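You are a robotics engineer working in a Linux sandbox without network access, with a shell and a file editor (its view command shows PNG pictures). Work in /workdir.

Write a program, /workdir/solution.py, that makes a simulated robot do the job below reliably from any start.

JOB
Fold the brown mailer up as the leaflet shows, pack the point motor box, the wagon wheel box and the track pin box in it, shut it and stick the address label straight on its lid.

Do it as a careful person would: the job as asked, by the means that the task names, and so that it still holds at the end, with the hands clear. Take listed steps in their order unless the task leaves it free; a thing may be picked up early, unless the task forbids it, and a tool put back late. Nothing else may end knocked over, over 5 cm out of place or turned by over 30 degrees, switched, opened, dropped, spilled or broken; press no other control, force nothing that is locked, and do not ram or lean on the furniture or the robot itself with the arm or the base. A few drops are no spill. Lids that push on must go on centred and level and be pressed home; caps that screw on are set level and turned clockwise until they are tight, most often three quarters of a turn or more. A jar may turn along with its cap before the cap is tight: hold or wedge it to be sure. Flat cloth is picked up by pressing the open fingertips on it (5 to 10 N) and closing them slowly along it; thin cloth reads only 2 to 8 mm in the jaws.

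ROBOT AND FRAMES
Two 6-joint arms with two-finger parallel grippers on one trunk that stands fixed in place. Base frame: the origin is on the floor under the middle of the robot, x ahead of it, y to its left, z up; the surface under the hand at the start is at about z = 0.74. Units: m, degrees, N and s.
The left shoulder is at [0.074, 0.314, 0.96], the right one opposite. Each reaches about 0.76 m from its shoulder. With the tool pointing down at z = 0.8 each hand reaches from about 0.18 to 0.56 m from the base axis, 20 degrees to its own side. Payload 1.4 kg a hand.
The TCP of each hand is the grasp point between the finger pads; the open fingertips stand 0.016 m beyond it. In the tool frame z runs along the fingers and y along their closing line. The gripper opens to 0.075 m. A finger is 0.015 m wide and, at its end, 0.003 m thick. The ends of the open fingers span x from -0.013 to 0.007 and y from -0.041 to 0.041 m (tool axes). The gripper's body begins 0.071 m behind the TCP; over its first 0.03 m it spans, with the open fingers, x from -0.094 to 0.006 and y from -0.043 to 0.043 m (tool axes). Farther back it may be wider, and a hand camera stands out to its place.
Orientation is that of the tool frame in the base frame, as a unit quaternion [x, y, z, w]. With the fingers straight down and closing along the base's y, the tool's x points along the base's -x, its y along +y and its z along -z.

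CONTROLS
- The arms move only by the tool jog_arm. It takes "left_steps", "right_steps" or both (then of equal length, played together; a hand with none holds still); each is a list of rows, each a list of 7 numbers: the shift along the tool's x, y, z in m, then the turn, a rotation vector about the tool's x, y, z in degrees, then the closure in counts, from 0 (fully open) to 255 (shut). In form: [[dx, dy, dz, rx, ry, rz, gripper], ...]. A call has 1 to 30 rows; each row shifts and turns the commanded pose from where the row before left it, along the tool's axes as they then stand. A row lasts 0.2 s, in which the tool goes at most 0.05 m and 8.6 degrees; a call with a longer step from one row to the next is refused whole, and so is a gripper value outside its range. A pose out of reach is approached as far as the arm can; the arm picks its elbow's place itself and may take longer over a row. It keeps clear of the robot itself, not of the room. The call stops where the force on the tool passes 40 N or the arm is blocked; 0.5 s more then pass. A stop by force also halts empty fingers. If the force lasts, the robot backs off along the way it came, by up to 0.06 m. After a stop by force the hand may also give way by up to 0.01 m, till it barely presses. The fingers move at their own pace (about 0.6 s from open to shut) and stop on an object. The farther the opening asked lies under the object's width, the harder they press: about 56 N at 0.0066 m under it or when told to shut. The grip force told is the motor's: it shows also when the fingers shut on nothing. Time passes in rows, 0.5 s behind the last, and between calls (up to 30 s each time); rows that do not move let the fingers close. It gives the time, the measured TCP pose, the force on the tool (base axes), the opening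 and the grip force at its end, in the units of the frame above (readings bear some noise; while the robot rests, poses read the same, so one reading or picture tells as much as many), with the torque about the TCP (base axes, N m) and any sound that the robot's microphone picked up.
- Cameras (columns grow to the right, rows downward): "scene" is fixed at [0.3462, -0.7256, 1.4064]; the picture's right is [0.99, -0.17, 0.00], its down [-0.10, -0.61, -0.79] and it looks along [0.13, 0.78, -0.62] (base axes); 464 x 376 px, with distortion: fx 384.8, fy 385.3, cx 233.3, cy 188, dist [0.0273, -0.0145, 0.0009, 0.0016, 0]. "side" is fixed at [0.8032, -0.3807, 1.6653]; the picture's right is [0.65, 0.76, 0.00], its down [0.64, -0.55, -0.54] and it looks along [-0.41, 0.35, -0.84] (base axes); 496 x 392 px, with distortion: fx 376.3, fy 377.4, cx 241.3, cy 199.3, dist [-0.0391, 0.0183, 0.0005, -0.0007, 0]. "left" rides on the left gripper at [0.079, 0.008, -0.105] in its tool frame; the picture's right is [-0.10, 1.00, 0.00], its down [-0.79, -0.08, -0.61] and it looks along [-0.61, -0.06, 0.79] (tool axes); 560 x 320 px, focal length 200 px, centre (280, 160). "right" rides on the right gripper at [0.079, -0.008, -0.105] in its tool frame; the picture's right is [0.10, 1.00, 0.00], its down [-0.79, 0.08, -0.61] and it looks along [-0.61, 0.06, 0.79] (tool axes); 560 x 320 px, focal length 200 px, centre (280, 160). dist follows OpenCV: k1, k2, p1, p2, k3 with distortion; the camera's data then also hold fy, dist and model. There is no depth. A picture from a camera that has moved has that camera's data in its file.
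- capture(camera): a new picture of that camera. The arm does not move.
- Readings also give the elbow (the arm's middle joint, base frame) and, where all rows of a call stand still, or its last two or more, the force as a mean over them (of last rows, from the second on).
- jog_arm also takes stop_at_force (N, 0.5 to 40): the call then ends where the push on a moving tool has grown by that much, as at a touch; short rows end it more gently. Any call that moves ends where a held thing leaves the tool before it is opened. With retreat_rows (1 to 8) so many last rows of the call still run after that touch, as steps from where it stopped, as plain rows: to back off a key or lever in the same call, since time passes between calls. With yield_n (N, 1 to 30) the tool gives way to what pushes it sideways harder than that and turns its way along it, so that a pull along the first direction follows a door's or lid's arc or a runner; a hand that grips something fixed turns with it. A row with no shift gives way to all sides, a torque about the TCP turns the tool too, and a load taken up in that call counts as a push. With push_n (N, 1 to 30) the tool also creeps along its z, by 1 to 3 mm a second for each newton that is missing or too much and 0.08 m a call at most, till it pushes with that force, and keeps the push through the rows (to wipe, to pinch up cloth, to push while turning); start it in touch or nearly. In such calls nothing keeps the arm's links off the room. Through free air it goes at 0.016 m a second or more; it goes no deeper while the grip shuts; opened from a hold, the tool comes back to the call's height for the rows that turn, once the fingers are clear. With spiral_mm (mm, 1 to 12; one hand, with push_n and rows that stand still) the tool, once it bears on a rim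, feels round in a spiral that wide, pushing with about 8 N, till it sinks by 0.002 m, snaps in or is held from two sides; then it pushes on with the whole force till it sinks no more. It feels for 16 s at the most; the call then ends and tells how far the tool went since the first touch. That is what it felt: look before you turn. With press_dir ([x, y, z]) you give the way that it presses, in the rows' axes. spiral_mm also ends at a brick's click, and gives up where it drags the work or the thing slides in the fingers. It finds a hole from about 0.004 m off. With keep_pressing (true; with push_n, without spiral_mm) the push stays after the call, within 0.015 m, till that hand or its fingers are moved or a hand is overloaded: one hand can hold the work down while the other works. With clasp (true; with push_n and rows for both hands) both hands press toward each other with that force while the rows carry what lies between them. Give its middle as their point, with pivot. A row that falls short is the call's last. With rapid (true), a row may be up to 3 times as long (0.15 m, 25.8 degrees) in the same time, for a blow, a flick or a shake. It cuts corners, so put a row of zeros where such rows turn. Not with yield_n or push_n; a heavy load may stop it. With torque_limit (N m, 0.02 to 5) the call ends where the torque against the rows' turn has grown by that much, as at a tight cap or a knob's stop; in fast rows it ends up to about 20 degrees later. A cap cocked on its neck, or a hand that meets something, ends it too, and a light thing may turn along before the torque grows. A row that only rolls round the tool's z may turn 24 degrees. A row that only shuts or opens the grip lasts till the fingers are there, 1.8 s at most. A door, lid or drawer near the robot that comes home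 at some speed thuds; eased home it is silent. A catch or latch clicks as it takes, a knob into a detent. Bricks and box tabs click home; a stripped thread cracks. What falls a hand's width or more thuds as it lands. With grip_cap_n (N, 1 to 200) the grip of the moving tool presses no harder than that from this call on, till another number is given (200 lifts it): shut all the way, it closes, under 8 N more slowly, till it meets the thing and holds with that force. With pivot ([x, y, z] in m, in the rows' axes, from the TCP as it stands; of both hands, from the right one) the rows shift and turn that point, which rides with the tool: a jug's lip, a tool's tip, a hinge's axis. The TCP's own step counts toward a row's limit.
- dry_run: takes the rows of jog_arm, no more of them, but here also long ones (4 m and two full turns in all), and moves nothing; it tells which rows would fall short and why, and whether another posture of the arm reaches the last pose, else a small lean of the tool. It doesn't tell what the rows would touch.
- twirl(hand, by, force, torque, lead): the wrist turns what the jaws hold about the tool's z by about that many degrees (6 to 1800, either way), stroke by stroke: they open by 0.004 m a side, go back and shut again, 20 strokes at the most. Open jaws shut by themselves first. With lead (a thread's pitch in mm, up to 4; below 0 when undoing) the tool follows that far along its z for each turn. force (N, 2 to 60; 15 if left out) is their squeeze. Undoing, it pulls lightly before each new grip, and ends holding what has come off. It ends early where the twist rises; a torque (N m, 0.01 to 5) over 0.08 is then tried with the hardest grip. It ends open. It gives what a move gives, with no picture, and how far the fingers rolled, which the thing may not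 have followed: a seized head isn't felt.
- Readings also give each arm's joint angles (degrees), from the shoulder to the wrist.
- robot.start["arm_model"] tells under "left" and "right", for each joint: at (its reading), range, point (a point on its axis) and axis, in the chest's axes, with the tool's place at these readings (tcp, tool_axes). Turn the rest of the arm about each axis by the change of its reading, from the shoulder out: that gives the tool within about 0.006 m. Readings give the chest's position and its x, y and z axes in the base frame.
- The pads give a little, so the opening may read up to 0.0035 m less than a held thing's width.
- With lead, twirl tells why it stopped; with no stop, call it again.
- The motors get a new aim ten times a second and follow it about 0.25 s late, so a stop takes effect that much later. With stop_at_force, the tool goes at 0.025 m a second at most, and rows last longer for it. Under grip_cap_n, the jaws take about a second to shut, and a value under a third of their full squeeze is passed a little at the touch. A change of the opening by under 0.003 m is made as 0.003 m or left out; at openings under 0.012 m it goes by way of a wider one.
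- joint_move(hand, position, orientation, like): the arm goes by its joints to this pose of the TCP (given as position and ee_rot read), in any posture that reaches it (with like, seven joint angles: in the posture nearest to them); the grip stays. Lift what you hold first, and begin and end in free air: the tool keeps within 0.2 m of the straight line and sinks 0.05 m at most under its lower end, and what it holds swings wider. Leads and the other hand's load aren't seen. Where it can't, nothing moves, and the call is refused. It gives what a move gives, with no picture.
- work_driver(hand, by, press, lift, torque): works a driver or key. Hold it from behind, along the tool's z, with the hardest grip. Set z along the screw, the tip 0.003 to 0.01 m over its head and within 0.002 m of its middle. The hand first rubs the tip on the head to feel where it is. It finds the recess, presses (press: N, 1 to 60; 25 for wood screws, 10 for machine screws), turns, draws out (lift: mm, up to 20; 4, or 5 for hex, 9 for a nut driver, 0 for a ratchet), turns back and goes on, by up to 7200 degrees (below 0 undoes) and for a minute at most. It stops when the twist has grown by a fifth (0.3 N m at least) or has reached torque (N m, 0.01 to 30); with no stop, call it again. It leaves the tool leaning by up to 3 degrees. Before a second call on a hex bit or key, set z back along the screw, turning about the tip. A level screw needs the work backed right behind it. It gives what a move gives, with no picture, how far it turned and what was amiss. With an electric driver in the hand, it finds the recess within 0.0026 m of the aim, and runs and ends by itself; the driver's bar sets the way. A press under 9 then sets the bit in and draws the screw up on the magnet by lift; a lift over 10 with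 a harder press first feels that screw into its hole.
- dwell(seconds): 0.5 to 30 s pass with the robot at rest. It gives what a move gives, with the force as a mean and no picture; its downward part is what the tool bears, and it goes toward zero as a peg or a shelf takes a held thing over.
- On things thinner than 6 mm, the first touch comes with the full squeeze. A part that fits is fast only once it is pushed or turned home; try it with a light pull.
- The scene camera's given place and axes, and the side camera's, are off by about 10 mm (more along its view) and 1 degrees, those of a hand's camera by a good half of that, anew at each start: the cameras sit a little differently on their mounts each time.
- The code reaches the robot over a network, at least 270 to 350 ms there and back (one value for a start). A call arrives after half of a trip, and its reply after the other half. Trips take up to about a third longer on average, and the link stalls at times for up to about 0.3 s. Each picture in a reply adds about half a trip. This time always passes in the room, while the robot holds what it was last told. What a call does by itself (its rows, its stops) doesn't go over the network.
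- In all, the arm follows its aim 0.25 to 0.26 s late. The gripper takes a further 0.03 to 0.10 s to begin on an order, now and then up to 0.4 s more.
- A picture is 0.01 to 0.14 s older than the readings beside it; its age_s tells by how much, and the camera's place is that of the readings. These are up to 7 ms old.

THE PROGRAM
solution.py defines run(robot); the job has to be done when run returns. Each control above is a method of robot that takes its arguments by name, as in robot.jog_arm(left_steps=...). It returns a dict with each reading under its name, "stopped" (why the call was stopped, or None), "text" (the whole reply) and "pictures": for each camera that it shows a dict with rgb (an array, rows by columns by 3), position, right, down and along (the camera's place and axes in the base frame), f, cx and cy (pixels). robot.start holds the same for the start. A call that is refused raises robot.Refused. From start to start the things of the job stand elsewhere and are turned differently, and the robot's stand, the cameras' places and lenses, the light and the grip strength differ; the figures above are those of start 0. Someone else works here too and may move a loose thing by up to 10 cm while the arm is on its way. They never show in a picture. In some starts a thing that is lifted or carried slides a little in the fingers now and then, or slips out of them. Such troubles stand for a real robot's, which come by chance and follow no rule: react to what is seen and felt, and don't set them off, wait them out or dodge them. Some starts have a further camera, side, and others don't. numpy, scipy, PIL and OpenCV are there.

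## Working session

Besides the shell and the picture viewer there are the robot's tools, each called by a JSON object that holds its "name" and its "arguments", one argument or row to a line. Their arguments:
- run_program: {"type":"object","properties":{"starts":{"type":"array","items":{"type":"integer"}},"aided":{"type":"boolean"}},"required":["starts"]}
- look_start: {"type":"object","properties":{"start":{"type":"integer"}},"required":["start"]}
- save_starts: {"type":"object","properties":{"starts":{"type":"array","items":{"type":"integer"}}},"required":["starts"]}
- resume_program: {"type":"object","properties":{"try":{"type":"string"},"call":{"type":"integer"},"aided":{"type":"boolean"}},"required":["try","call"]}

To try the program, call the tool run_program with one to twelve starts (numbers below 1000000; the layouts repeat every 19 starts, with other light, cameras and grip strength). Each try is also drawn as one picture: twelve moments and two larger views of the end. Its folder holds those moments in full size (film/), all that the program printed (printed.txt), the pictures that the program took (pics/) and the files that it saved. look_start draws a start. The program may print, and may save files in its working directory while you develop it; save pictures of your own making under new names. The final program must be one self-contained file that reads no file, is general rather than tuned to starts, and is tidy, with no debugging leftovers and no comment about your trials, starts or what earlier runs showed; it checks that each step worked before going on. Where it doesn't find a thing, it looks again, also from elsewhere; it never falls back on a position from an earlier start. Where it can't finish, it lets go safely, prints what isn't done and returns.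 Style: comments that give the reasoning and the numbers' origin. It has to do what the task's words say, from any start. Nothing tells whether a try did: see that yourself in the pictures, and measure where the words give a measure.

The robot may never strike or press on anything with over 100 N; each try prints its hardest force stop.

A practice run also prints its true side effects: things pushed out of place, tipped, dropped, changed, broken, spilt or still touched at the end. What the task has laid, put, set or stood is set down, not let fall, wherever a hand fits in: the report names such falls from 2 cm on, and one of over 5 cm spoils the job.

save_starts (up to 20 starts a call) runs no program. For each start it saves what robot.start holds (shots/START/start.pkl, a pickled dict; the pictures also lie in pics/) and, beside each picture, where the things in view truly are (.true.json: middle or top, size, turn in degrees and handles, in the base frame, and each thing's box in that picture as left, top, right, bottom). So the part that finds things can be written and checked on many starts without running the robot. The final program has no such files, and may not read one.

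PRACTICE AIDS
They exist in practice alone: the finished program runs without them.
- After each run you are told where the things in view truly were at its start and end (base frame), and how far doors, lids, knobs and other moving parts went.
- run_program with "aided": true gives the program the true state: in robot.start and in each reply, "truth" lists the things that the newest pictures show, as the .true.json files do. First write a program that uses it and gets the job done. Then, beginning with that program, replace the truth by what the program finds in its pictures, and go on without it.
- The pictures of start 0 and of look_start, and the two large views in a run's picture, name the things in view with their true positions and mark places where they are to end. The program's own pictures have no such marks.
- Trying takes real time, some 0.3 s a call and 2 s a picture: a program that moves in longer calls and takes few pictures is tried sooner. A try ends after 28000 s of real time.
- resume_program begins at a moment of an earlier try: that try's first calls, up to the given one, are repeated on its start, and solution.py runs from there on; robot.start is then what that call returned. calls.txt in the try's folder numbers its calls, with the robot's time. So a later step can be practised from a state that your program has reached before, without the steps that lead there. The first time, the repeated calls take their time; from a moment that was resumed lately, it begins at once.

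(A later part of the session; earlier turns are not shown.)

```bash
cd /workdir && ls && cat build && wc -l src/*.py && cat src/i_pack.py
```

```text
__pycache__
b1.txt
body.txt
body2.txt
build
cal0.pkl
data.py
dev.py
dr.py
e1.py
ed.py
exp_front.py
fing.py
flat.py
h.py
kin.py
lay.py
lay2.py
lg
mk
mkc.py
ops.py
ov
pics
pp.py
pv.py
runs
shots
show.sh
sl
solution.py
src
src_old
start0
t1.py
t10.py
t100.py
t101.py
t102.py
t103.py
t104.py
t105.py
t11.py
t12.py
t13.py
t14.py
t15.py
t16.py
t17.py
t18.py
t19.py
t2.py
t20.py
t21.py
t22.py
t23.py
t24.py
t25.py
t26.py
t27.py
t28.py
t29.py
t3.py
t30.py
t31.py
t32.py
t33.py
t34.py
t35.py
t36.py
t4.py
t40.py
t41.py
t42.py
t43.py
t44.py
t45.py
t46.py
t47.py
t48.py
t49.py
t5.py
t50.py
t51.py
t52.py
t53.py
t54.py
t55.py
t56.py
t57.py
t6.py
t60.py
t61.py
t62.py
t63.py
t64.py
t65.py
t66.py
t7.py
t70.py
t71.py
t72.py
t73.py
t74.py
t75.py
t76.py
t77.py
t8.py
t80.py
t81.py
t82.py
t83.py
t84.py
t85.py
t86.py
t87.py
t9.py
t90.py
t91.py
t92.py
t93.py
t94.py
t95.py
t96.py
t97.py
t98.py
t99.py
tools.py
tr.py
units.py
v
#!/usr/bin/env python3
import glob,re
s=''.join(open(f).read() for f in sorted(glob.glob('/workdir/src/*.py')))
s=''.join(l for l in s.splitlines(True) if not re.search(r'\bB_(LOG|MARK)\(|\.dbg\b',l))
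compile(s,'solution.py','exec'); open('/workdir/solution.py','w').write(s); print(len(s.splitlines()),'lines')
   210 src/a_geom.py
   406 src/b_arm.py
    58 src/c_mailer.py
   205 src/d2_things.py
   344 src/d_see.py
   113 src/e_room.py
   393 src/f_job.py
   366 src/g_tray.py
   260 src/h_sides.py
   200 src/i_pack.py
   286 src/j_close.py
   126 src/k_label.py
    21 src/l_run.py
  2988 total


# ---------------------------------------------------------------- packing

CORNER = np.array([8.0, 0.0, 16.0])     # the fingertip's lowest corner when the hand is pitched forward


def box_grips(job, box, base):
    """Ways to carry a box, the plainest first: (pick pose on the box's top, pose in the mailer, width between the jaws).

    The fingers end 2.5 mm above the box's underside, so that it can be set on a wider one.
    """
    length, width, height = box.size
    sides = [(a, length, width) for a in (0, 180)] + [(a, width, length) for a in (90, 270) if length < OPEN - 12]

    @cache
    def laid(pitch, along, across):
        grips = [(fork((off, 0, 2.5), 0, pitch, 0, CORNER), level(min(48.5 - along / 2, 18), 0, facing, base))
                 for facing in (0, -12) for off in (0, 10, 20, -10) if abs(off) < along / 2 - 9]
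        return max(((job.rating("left", [(job.frame @ raised(place @ grip, up), job.mailer) for up in (0, 90 - base)], across + 12,
                                tuple("fingers " + n for n in ("floor", *(b.name for b in job.boxes))), 6), grip, place)
                    for grip, place in grips), key=lambda r: r[0])

    # Jaws that close askew turn the light box straight; that serves where the arm is at full stretch.
    for skew, (yaw, along, across), pitch in product((0, 14, -14, 26, -26), sides, (34, 40, 28, 46, 20)):
        room, grip, place = laid(pitch, along, across)
        if not skew or across < 55:
            yield room, level(0, 0, yaw + skew, -height) @ grip, place, grip, across, min(across + 22 + abs(skew) // 3, OPEN)


def step_aside(job, y):
    """Move the mailer 55 mm away from a box that has dropped at this y, unless that has been done before."""
    if abs(job.frame[1, 3] + 10) < 30:
        move_tray(job, job.station((452, job.frame[1, 3] + 55 * np.sign(job.frame[1, 3] - y), 0), (5, 12, 2)))
        job.park("left")


def neighbour(job, box):
    """Another box that has come to lie too close beside this one for a finger, or None."""
    flanks = carry(box.frame, block((-10, 10), (-box.size[1] / 2, box.size[1] / 2), [-8]))
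    others = [other for other in job.boxes if other is not box and other.frame is not None]
    return next((other for other in others if other.solid.distance(carry(inverse(other.frame), flanks)).min() < 16), None)


def swing_away(job, box, other):
    """Push a box's end at the corner that is next to the other box; 24 mm turn it some 25 degrees away."""
    rig, (length, width, height) = job.rig, box.size

    def push(yaw, pitch):
        end = box.frame @ level(0, 0, yaw, 0) @ pose((-length / 2, 0, -height))
        y = np.sign(carry(inverse(end), other.frame[:3, 3])[1]) * (width / 2 - 7)
        x_out, y_out = end[:2, 3] - job.arms["left"].points[0, :2]
        return [fork(carry(end, (x, y, z)), 0, pitch, np.degrees(np.arctan2(y_out, x_out)), CORNER)
                for x, z in ((-16, 45), (-16, 7), (24, 7), (18, 55))]

    # Better from the end that makes it stand out farther beyond the other.
    ends = (0, 180) if carry(inverse(box.frame), other.frame[:3, 3])[0] < 0 else (180, 0)
    options = [(keys, [(T, job.mailer) for T in keys]) for keys in (push(yaw, pitch) for yaw in ends for pitch in (25, 40))]
    keys = job.feasible("left", options, 0, tuple("fingers " + thing.name for thing in (job.board, *job.boxes)), 6)
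    job.travel("left", keys[0], 0)
    rig.go("left", keys[1], speed=50, slack=12)
    rig.settle("left")
    rig.go("left", *keys[2:], speed=40, slack=12)
    rig.go("left", (raised(withdrawn(keys[-1], 25), 10), OPEN), slack=40)
    views = [rig.look("left")]
    for thing in (box, other):
        thing.find(views, thing.frame)


def take_box(job, box, base):
    """Pick a box up; returns its place in the mailer and the hand's pose on its underside."""
    rig, arm = job.rig, job.arms["left"]

    def best_grip():
        rated = []
        for room, key, *rest in box_grips(job, box, base):
            if not rated or room > max(r[0] for r in rated):
                keys = [(raised(box.frame @ key, up), job.mailer) for up in (0, 55)]
                rated.append((min(room, job.rating("left", keys, rest[-1], ("fingers board", "fingers " + box.name), 6)), key, *rest))
                if rated[-1][0] >= 6:
                    break
        return max(rated, key=lambda r: r[0])

    def pick():
        """A box that is turned half round looks much the same, and is taken the same way."""
        return min((box.frame @ level(0, 0, yaw, 0) @ key for yaw in (0, 180)), key=lambda T: np.linalg.norm(gap(target, T)))

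    if np.linalg.norm(gap(job.frame, box.frame)[:2]) < 180 and best_grip()[0] < 5:
        step_aside(job, box.frame[1, 3])
    for _ in range(7):
        room, key, place, grip, across, opening = best_grip()
        B_LOG("    grip", round(room), box.name, yaw_of(key) - 180, key[2, 2], across)
        target = box.frame @ key
        job.travel("left", raised(target, 55), opening)
        arrived = arm.aim_q
        job.spot(box, "left")
        if neighbour(job, box) and best_grip()[0] < 1:
            swing_away(job, box, neighbour(job, box))
        elif arm.aim_q is arrived and np.linalg.norm(gap(target, pick())) < 18:
            break
    else:
        raise Trouble("it does not stay where it was seen")
    before, target, up = box.frame, pick(), 20
    rig.go("left", raised(target, up), slack=12)
    rig.settle("left")
    if not box.find([rig.look("left")], before, rise=2, rough=False) or box.quality < 0.55:     # moved, or only in the hand's shade
        B_LOG("    shade", 0, box.quality)
        box.frame, up = before, 55
        rig.go("left", raised(target, up), slack=12)
        job.spot(box, "left")
    if np.linalg.norm(gap(arm.now(), raised(pick(), up))) > 18:
        raise Trouble("it does not stay where it was seen")
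    rig.go("left", raised(pick(), 7), speed=50, slack=12)
    rig.settle("left")
    rig.touch("left", raised(pick(), -2.5), CORNER, 5)      # the open fingertips feel what the box lies on
    rig.go("left", pick(), speed=25, slack=12)
    rig.pinch("left", across - 5, across + 3, grip_cap_n=15)     # the full squeeze would crush such thin card
    return place, grip, across


def put_box(job, box, place, grip, across):
    rig, arm, height = job.rig, job.arms["left"], box.size[2]
    turned = level(0, 0, 0 if across == box.size[1] else 90, height)
    arm.load, box.frame = (box.solid, inverse(grip) @ turned), None
    rig.go("left", raised(arm.true(arm.aim_q), 45), slack=20)
    job.approach("left", lambda: raised(job.frame @ place @ grip, 95 - place[2, 3]), 0)
    if arm.opening < across - 5:
        raise Trouble("it has slipped out of the fingers")
    # It may have slid in the fingers; the hand's camera shows by how much.
    slid = box.slid(rig.look("left"), arm.now() @ arm.load[1], unit(cross(arm.now()[:3, 1], UP)))
    B_LOG("    slid", 0, slid)
    grip = grip @ inverse(arm.now()) @ pose(-slid) @ arm.now()
    for up, speed in ((86 - place[2, 3], 120), (12, 120), (-1, 30)):
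        rig.go("left", raised(job.frame @ place @ grip, up), speed=speed)
        if up > 0:
            rig.settle("left")
    arm.load, box.frame = None, job.frame @ place @ turned
    rig.grasp("left", min(across + 12, OPEN), grip_cap_n=200)
    rig.go("left", raised(job.frame @ place @ grip, 90 - place[2, 3]))


# The mailer's shade tints everything; its card is 0.2 to 0.6 redder there than the table, and 0.3 to 0.5 less blue.
IN_SHADE = {"point motor box": lambda view: view.red < -0.04,
            "wagon wheel box": lambda view: view.red + view.blue < -0.62,
            "track pin box": lambda view: view.red > 0.72}


def seen_inside(job, box, base):
    """Whether 400 square mm of the box's colour show between the mailer's walls; a packed box shows over 1000."""
    job.approach("left", lambda: job.frame @ tool((-20, 45, 150), (10, -10), -75), OPEN)
    view = job.rig.look("left")
    points = carry(job.frame, block(range(-50, 51, 2), range(-80, 81, 2), [base + box.size[2]]))
    coloured = view.sample(view.pixels(points)[None], np.float32(IN_SHADE[box.name](view)))[0]
    B_LOG("    inside", 0, 4 * coloured @ view.sees(points))
    return 4 * coloured @ view.sees(points) > 400


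def pack_box(job, box, base):
    arm = job.arms["left"]

    def inside():
        return (abs(carry(inverse(job.frame), box.frame[:3, 3]) - (0, 0, 40)) < (40, 70, 45)).all()

    def act():
        if box.frame is None:
            job.spot(box, "left")
        place, grip, across = take_box(job, box, base)
        taken = arm.true(arm.aim_q)
        try:
            put_box(job, box, place, grip, across)
        except Trouble:
            if arm.load and arm.opening > across - 5:       # still in the fingers: it is set back, not dropped
                job.travel("left", raised(taken, 45))
                job.rig.go("left", taken, speed=50, slack=20)
            raise

    def check():
        if box.frame is None or inside():
            if seen_inside(job, box, base):
                return True
            try:
                job.spot(box, "left")
            except Trouble:     # it may lean on the wall that it was carried toward, or be hidden by it
                step_aside(job, job.frame[1, 3] + HALF_Y)
                job.spot(box, "left")
        return inside()

    job.insist(f"packing the {box.name}", act, check)
    job.boxes.remove(box)


def pack(job):
    """The hand is too wide to lay the boxes side by side; stacked, the largest lowest, they stay 20 mm under the lid."""
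    job.park("right")
    shift_mailer(job, lambda: closing_station(job), move_tray)
    base = CARD
    for box in job.boxes[:]:
        pack_box(job, box, base)
        base += box.size[2]
        B_MARK(job, box.name.split()[1])
```

```bash
cd /workdir && cat src/b_arm.py
```

```text
# ---------------------------------------------------------------- the arms

JOINTS = [0, 1, 3, 4, 5, 6]         # the third of the seven readings is no joint
TIP = np.array([3.0, 0.0, 16.0])    # middle of the shut fingertips' end, in the tool frame
OPEN = 75.0
STRAIGHT, STRETCH = 14.0, 516.0     # the elbow's reading when upper arm and forearm are in line, and their length then

# A finger as its own camera sees it (x, thickness, z): tip, kink and shoulder on the straight
# edge that faces the camera, then two points of the sloping edge behind.
FINGER = np.array([[7.7, 1.6, 10.6], [7.7, 6.3, -15.5], [7.6, 23.9, -57.5], [-1.7, -1.1, 13.6], [-36.8, 0.4, -26.1]])

# What the readings leave out, six numbers each: joint offsets, sag per N m of weight, shift and
# turn of the arm's foot, shift and turn of the camera's mount. The spreads follow the task's text.
ERROR_SPREAD = np.array([1.5, 1.5, 1.5, 1.5, 1.5, 1.5, 0.01, 0.1, 0.2, 1.0, 1.0, 1.0,
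                         10, 10, 6, 1, 1, 1, 5, 5, 5, 0.5, 0.5, 0.5])


# Degrees that each joint lags its command per N m of load, as the force readings give it.
GIVE = np.array([0.2, 0.14, 0.15, 2.4, 2.7, 3.5])


def hand_parts(opening):
    """The hand as convex pieces in the tool frame: fingers, body, motor, camera stalk, camera."""
    parts = []
    for s in (1, -1):
        end = [(8, 0, 16), (-2, 0, 16), (8, 2, 16), (-2, 2, 16)]
        kink = [(8, 0, -13), (-27, 0, -13), (8, 6.5, -13), (-27, 4, -13)]
        root = [(8, 0, -56), (-66, 0, -56), (8, 24, -56), (-66, 20, -56)]
        foot = [(8, 0, -72), (-92, 0, -72), (8, 25, -72), (-92, 25, -72)]
        for a, b in ((end, kink), (kink, root), (root, foot)):
            parts.append((np.array(a + b, float) + (0, opening / 2, 0)) * (1, s, 1))
    ring = [(-44 + 30 * cosd(a), 30 * sind(a), z) for a in range(0, 360, 45) for z in (-101, -200)]
    return parts + [block((-94, 8), (-45, 45), (-101, -66)), np.array(ring),
                    block((-20, 85), (-6, 6), (-122, -108)), block((70, 102), (-20, 20), (-130, -98))]


@cache
def hand_solids(opening):
    """Fingers and the rest of the hand; openings come in whole mm."""
    parts = hand_parts(opening)
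    return Solid(parts[:6]), Solid(parts[6:], 12)


class Arm:
    """One arm: its kinematics as read, and the errors that turn a reading into the true pose."""

    def __init__(self, name, start):
        self.name, self.side = name, SIDE[name]
        model, chest = start["arm_model"][name], np.array(start["chest position"]) * 1000
        self.axes = unit(np.array(model["axis"])[JOINTS])
        self.points = np.array(model["point"])[JOINTS] * 1000 + chest
        self.at = np.array(model["at"], float)[JOINTS]
        self.limits = np.array(model["range"], float)[JOINTS]
        tool_axes = Rotation.from_matrix(np.array(model["tool_axes"]).T).as_matrix()
        self.tool = pose(np.array(model["tcp"]) * 1000 + chest, tool_axes)
        self.lens = inverse(self.tool) @ View(start["pictures"][name]).told
        self.twists = np.zeros((6, 4, 4))
        self.twists[:, :3, :3] = cross(np.eye(3), self.axes[:, None])
        self.twists[:, :3, 3] = cross(self.points, self.axes)
        self.errors = np.zeros(24)
        self.trim = np.eye(4)       # what the last look or touch added; it holds near that posture only
        self.load = None            # a carried thing's solid and its pose in the tool frame
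        self.take(start)
        self.command, self.aim_q = self.read, self.q
        self.bias = np.eye(4)       # by so much the robot's command differs from the one noted here
        self.grip = self.opening

    def take(self, reply):
        """Note the readings of a reply."""
        n = self.name
        self.q = np.array(reply[n + "_joint angles"], float)[JOINTS]
        self.read = pose(np.array(reply[n + "_position"]) * 1000, self.chain(self.q)[0][:3, :3])
        self.force = np.array(reply.get(n + "_mean force", reply[n + "_ft_force"]), float)
        self.opening = reply[n + "_gripper_width"] * 1000
        self.squeeze = reply[n + "_grasp_force"]

    def recount(self, command, q):
        """Count the next rows from this pose, whatever the robot has been told so far."""
        self.bias = self.bias @ self.command @ inverse(command)
        self.command, self.aim_q = command, q

    def unbias(self):
        """Before a long move through free air, where the reading is near the command: a bias holds only where it was found."""
        sent = self.bias @ self.command
        off = np.linalg.norm(gap(sent, self.read).reshape(2, 3), axis=1)
        B_LOG("      bias", 10 - (off[0] > 9 or off[1] > 3), self.name, gap(sent, self.read).round(), self.force.round())
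        self.command, self.aim_q, self.bias = sent if (off < (9, 3)).all() else self.read, self.q, np.eye(4)

    def chain(self, q):
        """Tool pose, joint axes and points on them at the joint angles q."""
        angles = (q - self.at)[:, None, None]
        T = np.eye(4) + sind(angles) * self.twists + (1 - cosd(angles)) * self.twists @ self.twists
        for k in range(1, 6):
            T[k] = T[k - 1] @ T[k]
        R = T[:, :3, :3]
        return T[5] @ self.tool, (R @ self.axes[..., None])[..., 0], (R @ self.points[..., None])[..., 0] + T[:, :3, 3]

    def weight(self, q):
        """Torque of the links' weight on each joint, with rough masses for an arm of this size."""
        T, axes, at = self.chain(q)
        middles = np.array([at[0], (at[1] + at[2]) / 2, (at[2] + at[3]) / 2, at[4], at[5], carry(T, (-35, 0, -110))])
        newtons = np.triu(np.tile([0, 14.0, 10.0, 4.5, 4.0, 7.0], (6, 1)))
        levers = (newtons @ middles - newtons.sum(1)[:, None] * at) / 1000
        return (cross(levers, -UP) * axes).sum(1)

    def true(self, q, errors=None, weight=None):
        e = self.errors if errors is None else errors
        weight = self.weight(q) if weight is None else weight
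        foot = pose(self.points[0]) @ shift(e[12:18]) @ pose(-self.points[0])
        return self.trim @ foot @ self.chain(q + e[:6] + e[6:12] * weight)[0]

    def mount(self, errors=None):
        e = self.errors if errors is None else errors
        return pose(TIP, turn(e[21:24])) @ pose(e[18:21] - TIP) @ self.lens    # turned about the tips, which it sees

    def now(self):
        """True tool pose; the position reading is finer than the joint readings, so it is kept."""
        T = self.true(self.q)
        T[:3, 3] += self.read[:3, 3] - self.chain(self.q)[0][:3, 3]
        return T

    def solve(self, target, q):
        """Joint readings that bring the tool truly to the target, and what is then still amiss (mm)."""
        q, scale = np.array(q, float), np.r_[1, 1, 1, 3, 3, 3]   # a degree counts like 3 mm
        low, high = self.ranges(target)
        for _ in range(40):
            miss = gap(self.true(q), target) * scale
            if miss @ miss < 0.003:
                break
            T, axes, at = self.chain(q)
            J = np.r_[cross(axes, T[:3, 3] - at).T * np.pi / 180, 3 * axes.T]
            free = np.ones(6, bool)
            for _ in range(2):      # a joint at its end drops out, the others make up for it
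                step = np.linalg.solve((J * free).T @ (J * free) + 0.003 * np.eye(6), (J * free).T @ miss)
                free &= ((q + step > low - 1e-6) | (q > low + 0.01)) & ((q + step < high + 1e-6) | (q < high - 0.01))
            before, q = q, np.clip(q + step * min(1, 25 / max(abs(step).max(), 1e-9)), low, high)
            if abs(q - before).max() < 0.003:
                break
        return q, np.linalg.norm(miss)

    def overreach(self, target):
        """By so many mm the arm is stretched farther toward this pose than its readings say."""
        return self.errors[12:14] @ unit(target[:2, 3] - self.points[0, :2])

    def ranges(self, target):
        """Lowest and highest joint readings. The elbow keeps 3 mm of reach in hand; the wrist needs a command beyond its reading."""
        elbow = STRAIGHT + 2 * np.degrees(np.arccos(1 - max(3 + self.overreach(target), 1.3) / STRETCH))
        return np.maximum(self.limits[:, 0] + 1.5, [-180, -90, elbow, -90, 0, -180]), self.limits[:, 1] - (1.5, 1.5, 1.5, 5, 1.5, 1.5)

    def reach(self, target):
        """Like solve, from a seed that faces the target."""
        way = target[:2, 3] - self.points[0, :2]
        first = -self.side * np.degrees(np.arctan2(way[1], way[0]))
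        return min((self.solve(target, [first, 40, 70, 55, 90, roll]) for roll in (-60, 60)), key=lambda r: r[1])

    def pressing(self, target, force, on=TIP):
        """The command under which the tool stands at the target and presses there with this force (N)."""
        q = self.solve(target, self.aim_q)[0]
        T, axes, at = self.chain(q)
        torque = cross(axes, (carry(T, on) - at) / 1000) @ force
        return target @ inverse(T) @ self.chain(q + GIVE * torque)[0]

    def links(self, q):
        """The links from the shoulder to the wrist as a string of balls: their middles and radii."""
        T, _, at = self.chain(q)
        ends = [*at[1:5], carry(T, (-44, 0, -167))]
        return (np.vstack([np.linspace(a, b, n) for a, b, n in zip(ends, ends[1:], (8, 9, 3, 3))]),
                np.repeat([45, 48, 38, 36], (8, 9, 3, 3)))

    def shape(self, q=None, opening=None):
        """The whole arm as convex pieces in the base frame."""
        q = self.q if q is None else q
        T, _, at = self.chain(q)
        true = self.true(q)
        parts = [carry(true, p) for p in hand_parts(self.opening if opening is None else opening)]
        ball = np.r_[np.eye(3), -np.eye(3), block((-.58, .58), (-.58, .58), (-.58, .58))]
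        wrist = carry(T, (-44, 0, -167))
        for a, b, radius in ((at[0], at[1], 55), (at[1], at[2], 50), (at[2], at[3], 62), (at[3], at[4], 48), (at[4], wrist, 48)):
            parts.append(np.r_[a + radius * ball, b + radius * ball] + true[:3, 3] - T[:3, 3])
        return parts


def tool(point, lean=(0, 0), facing=0.0, on=TIP):
    """Tool pose with its point `on` at `point`.

    The fingers hang down with the camera behind them, are turned by `facing` about the vertical,
    and then leant so that they point toward the level vector `lean` by as many degrees as it is long.
    """
    R = turn((lean[1], -lean[0], 0)) @ turn((0, 0, facing)) @ np.diag([-1.0, 1.0, -1.0])
    return pose(np.asarray(point, float) - R @ np.asarray(on, float), R)


def fork(point, roll=0.0, pitch=0.0, facing=0.0, on=TIP):
    """Like tool, but pitched forward within the jaws' plane, then rolled to the left, then turned."""
    R = turn((0, 0, facing)) @ turn((roll, 0, 0)) @ turn((0, -pitch, 0)) @ np.diag([-1.0, 1.0, -1.0])
    return pose(np.asarray(point, float) - R @ np.asarray(on, float), R)


def astride(point, along, camera):
    """Tool pose with the fingertips at `point`, the fingers `along` and the camera on that side of them."""
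    z = unit(along)
    y = unit(cross(z, np.asarray(camera, float)))
    R = np.array([cross(y, z), y, z]).T
    return pose(np.asarray(point, float) - R @ TIP, R)


def raised(T, height):
    return pose((0, 0, height)) @ T


def withdrawn(T, distance):
    return T @ pose((0, 0, -distance))


def shortfall(note):
    """By how many mm a move has fallen short, from the robot's note on it."""
    return 1000 * max(map(float, re.findall(r"short by ([\d.]+) m", note)), default=1)


class Rig:
    """Moves the hands through true poses and takes pictures."""

    def __init__(self, robot):
        self.robot = robot
        self.arms = {h: Arm(h, robot.start) for h in HANDS}
        self.fixed = {c: np.zeros(6) for c in ("scene", "side") if c in robot.start["pictures"]}
        self.reply, self.greys = robot.start, {}
        self.clicks = 0

    def note(self, reply):
        self.reply = reply
        self.clicks += str(reply.get("heard")).count("click")
        for arm in self.arms.values():
            arm.take(reply)
        return reply

    def look(self, camera):
        view = View(self.robot.capture(camera=camera)["pictures"][camera])
        view.name = camera
        if camera in self.arms:
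            arm = self.arms[camera]
            view.hand, view.q, view.opening = camera, arm.q, arm.opening
            view.rest = inverse(arm.chain(arm.q)[0]) @ view.told @ inverse(arm.lens)    # what the joint readings round off
            view.pose = arm.true(arm.q) @ view.rest @ arm.mount()
        else:
            view.pose = view.told @ shift(self.fixed[camera])
        for arm in self.arms.values():
            for part in arm.shape()[:8 if arm.name == camera else None]:
                cover(view, part)
        cover(view, STAND.pieces[0])
        view.hidden = cv2.dilate(view.hidden, np.ones((7, 7), np.uint8))
        if camera not in self.greys:
            self.greys[camera] = view.table_grey()
        view.balance(self.greys[camera])
        return view

    def play(self, paths, may_stop=False, **options):
        """Run paths of (joint readings, opening), one entry a row; returns why it stopped, if it did and may."""
        count = max(map(len, paths.values()))
        paths = {hand: path + path[-1:] * (count - len(path)) for hand, path in paths.items()}
        holding = any(arm.grip < arm.opening - 1 and arm.opening > 1 for arm in map(self.arms.get, paths))
        rows = {}
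        for hand, path in paths.items():
            arm = self.arms[hand]
            poses = [arm.command] + [arm.chain(q)[0] for q, _ in path[:30]]
            steps = [inverse(a) @ b for a, b in zip(poses, poses[1:])]
            rows[hand + "_steps"] = [[*map(float, step[:3, 3] / 1000), *map(float, turn_of(step)),
                                      int(round(255 * (1 - np.clip(opening / OPEN, 0, 1))))] for step, (_, opening) in zip(steps, path)]
        reply = self.note(self.robot.jog_arm(**rows, **options))
        short = None if reply["stopped"] else next((f"{k}: {reply[k]}" for k in reply if "out of reach" in k), None)
        stopped = reply["stopped"] or short
        row = re.search(r"row (\d+)", stopped or "")    # the call ends with a row that is stopped or falls short
        done = min(int(row[1]) if row else 30, count)
        for hand, path in paths.items():
            arm = self.arms[hand]
            before = path[done - 2][0] if done > 1 else arm.aim_q
            arm.aim_q, arm.grip = path[done - 1]
            if short and short.startswith(hand):
                step = np.linalg.norm(gap(arm.chain(before)[0], arm.chain(arm.aim_q)[0])[:3])
                arm.aim_q = arm.aim_q + (before - arm.aim_q) * min(shortfall(short) / max(step, 0.1), 1)
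            arm.command = arm.chain(arm.aim_q)[0]
            if reply["stopped"]:
                arm.command, arm.aim_q, arm.bias = arm.read, arm.q, np.eye(4)
        if short and ("at its end" in short or shortfall(short) < 9):
            stopped = None      # the plans stay within the joints' ranges, so this is a matter of some mm
        if stopped and "left the tool" in stopped and not holding:
            done, stopped = done - 1, None      # a false alarm: card that has brushed both pads counts as held
        if stopped and not may_stop:
            raise Trouble(f"the move was stopped: {stopped}")
        if stopped or done == count:
            return stopped
        rest = {hand: self.thin(self.arms[hand], path[done:done + 1]) + path[done + 1:] for hand, path in paths.items()}
        return self.play(rest, may_stop, **options)

    def plan(self, hand, keys, speed=120.0, spin=36.0, on=TIP, slack=6.0):
        """Rows that lead the point `on` in straight lines through the keys: poses or (pose, opening)."""
        arm = self.arms[hand]
        q, opening, at = arm.aim_q, arm.grip, arm.true(arm.aim_q) @ pose(on)
        path = []
        for key in keys:
            target, wanted = key if isinstance(key, tuple) else (key, opening)
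            target = target @ pose(on)
            d = gap(at, target)
            count = int(np.ceil(max(np.linalg.norm(d[:3]) / min(speed, 200), np.linalg.norm(d[3:]) / spin, 0.01) * 5 - 0.01))
            for i in range(1, count + 1):
                q, miss = arm.solve(between(at, target, i / count) @ pose(-on), q)
                path.append((q, opening + (wanted - opening) * i / count))
            if miss > slack:
                raise Trouble(f"the {hand} hand cannot reach {np.round(target[:3, 3])}, by {miss:.0f} mm")
            at, opening = target, wanted
        return self.thin(arm, path)

    @staticmethod
    def thin(arm, path):
        """Split rows that exceed the allowed 50 mm or 8.6 degrees, or swing a joint faster than it follows."""
        out, at, q0 = [], arm.command, arm.aim_q
        for q, opening in path:
            for count in range(max(int(np.ceil((abs(q - q0) / (12, 12, 12, 9, 9, 12)).max())), 1), 200):
                steps = [q0 + (q - q0) * i / count for i in range(1, count + 1)]
                poses = [at] + [arm.chain(step)[0] for step in steps]
                gaps = np.array([gap(a, b) for a, b in zip(poses, poses[1:])]).reshape(-1, 2, 3)
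                if (np.linalg.norm(gaps, axis=2) < (48, 8.3)).all():
                    break
            out += [(step, opening) for step in steps]
            at, q0 = poses[-1], q
        return out

    def go(self, hand, *keys, speed=120.0, on=TIP, slack=6.0, **options):
        return self.play({hand: self.plan(hand, keys, speed, on=on, slack=slack)}, **options)

    def both(self, keys, speed, slack=6.0):
        """Move both hands through their keys so that they begin and end together."""
        paths = {hand: self.plan(hand, mine, speed, slack=slack) for hand, mine in keys.items()}
        count = max(map(len, paths.values()))
        return self.play({hand: [path[i * len(path) // count] for i in range(count)] for hand, path in paths.items()})

    def wait(self, seconds):
        self.note(self.robot.dwell(seconds=seconds))

    def bear(self, hand, force):
        """Lower or raise the command until the hand bears down with this force; it takes about 3 N a mm."""
        arm = self.arms[hand]
        for attempt in range(8):
            miss = force - arm.force[2]
            B_LOG("      bear", 10 * (attempt < 3), force, arm.force, arm.now()[2, 3])
            if abs(miss) < (1 + 0.12 * force) * max(1, attempt / 3):
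                return
            self.go(hand, raised(arm.true(arm.aim_q), -np.clip(miss / 3, -4, 4)), speed=25, slack=15)
        raise Trouble(f"the {hand} hand feels nothing to bear on")

    def touch(self, hand, target, on=TIP, force=6.0):
        """Set the point `on` down where the target has it touch, and take the height felt for the true one."""
        arm = self.arms[hand]
        self.go(hand, arm.pressing(target, -force * UP, on), speed=25, on=on, slack=15, may_stop=True)
        self.bear(hand, force)
        error = carry(target, on)[2] - carry(arm.now(), on)[2]
        arm.trim = raised(arm.trim, error)
        q = arm.solve(arm.pressing(arm.now(), -arm.force[2] * UP, on), arm.q)[0]
        arm.recount(arm.chain(q)[0], q)
        return error

    def skim(self, hand, target):
        """Go to a pose close over the table, whose height the fingertips feel first."""
        tips = block((-2, 8), np.outer((-0.5, 0.5), self.arms[hand].grip + np.array([0, 4])).ravel(), [16])
        lowest = min(tips, key=lambda tip: carry(target, tip)[2])
        height = carry(target, lowest)[2] - TABLE
        if height < 7:
            self.go(hand, raised(target, 4 - height), speed=50)
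            self.touch(hand, raised(target, -height), lowest, 4)
        self.go(hand, raised(target, max(0.8 - height, 0)), speed=50)
        self.settle(hand)

    def settle(self, hand, within=0.8, tries=3):
        """In free air, take out what the joints' friction has left between command and reading."""
        arm = self.arms[hand]
        wanted, q = arm.chain(arm.aim_q)[0], arm.aim_q
        for _ in range(tries):
            miss = gap(arm.read @ pose(TIP), wanted @ pose(TIP))
            if np.linalg.norm(miss[:3]) < within and np.linalg.norm(miss[3:]) < 1:
                break
            if np.linalg.norm(arm.force) > 5:      # it is in touch after all, and would only press harder
                break
            arm.recount(arm.read, arm.q)
            self.play({hand: self.thin(arm, [(q, arm.grip)])})

    def grasp(self, hand, opening, **options):
        return self.play({hand: [(self.arms[hand].aim_q, opening)]}, **options)

    def pinch(self, hand, least, most, **options):
        """Shut the jaws and check by their opening that they hold what they should."""
        self.grasp(hand, 0, **options)
        if not least <= self.arms[hand].opening <= most:
            raise Trouble(f"the {hand} hand has shut to {self.arms[hand].opening:.0f} mm, not on what it should hold")


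def cover(view, part):
    """Mark the pixels that a convex piece covers; what lies behind the lens is cut off first."""
    depth = view.depth(part) - 5
    ahead, behind = part[depth > 0], part[depth <= 0]
    if len(ahead):
        t = (depth[depth > 0][:, None] / (depth[depth > 0][:, None] - depth[depth <= 0][None]))[..., None]
        cut = (ahead[:, None] + t * (behind[None] - ahead[:, None])).reshape(-1, 3)
        uv = np.clip(view.pixels(np.r_[ahead, cut]), -2e4, 2e4)
        cv2.fillConvexPoly(view.hidden, cv2.convexHull(np.round(uv).astype(np.int32)), 1)
```

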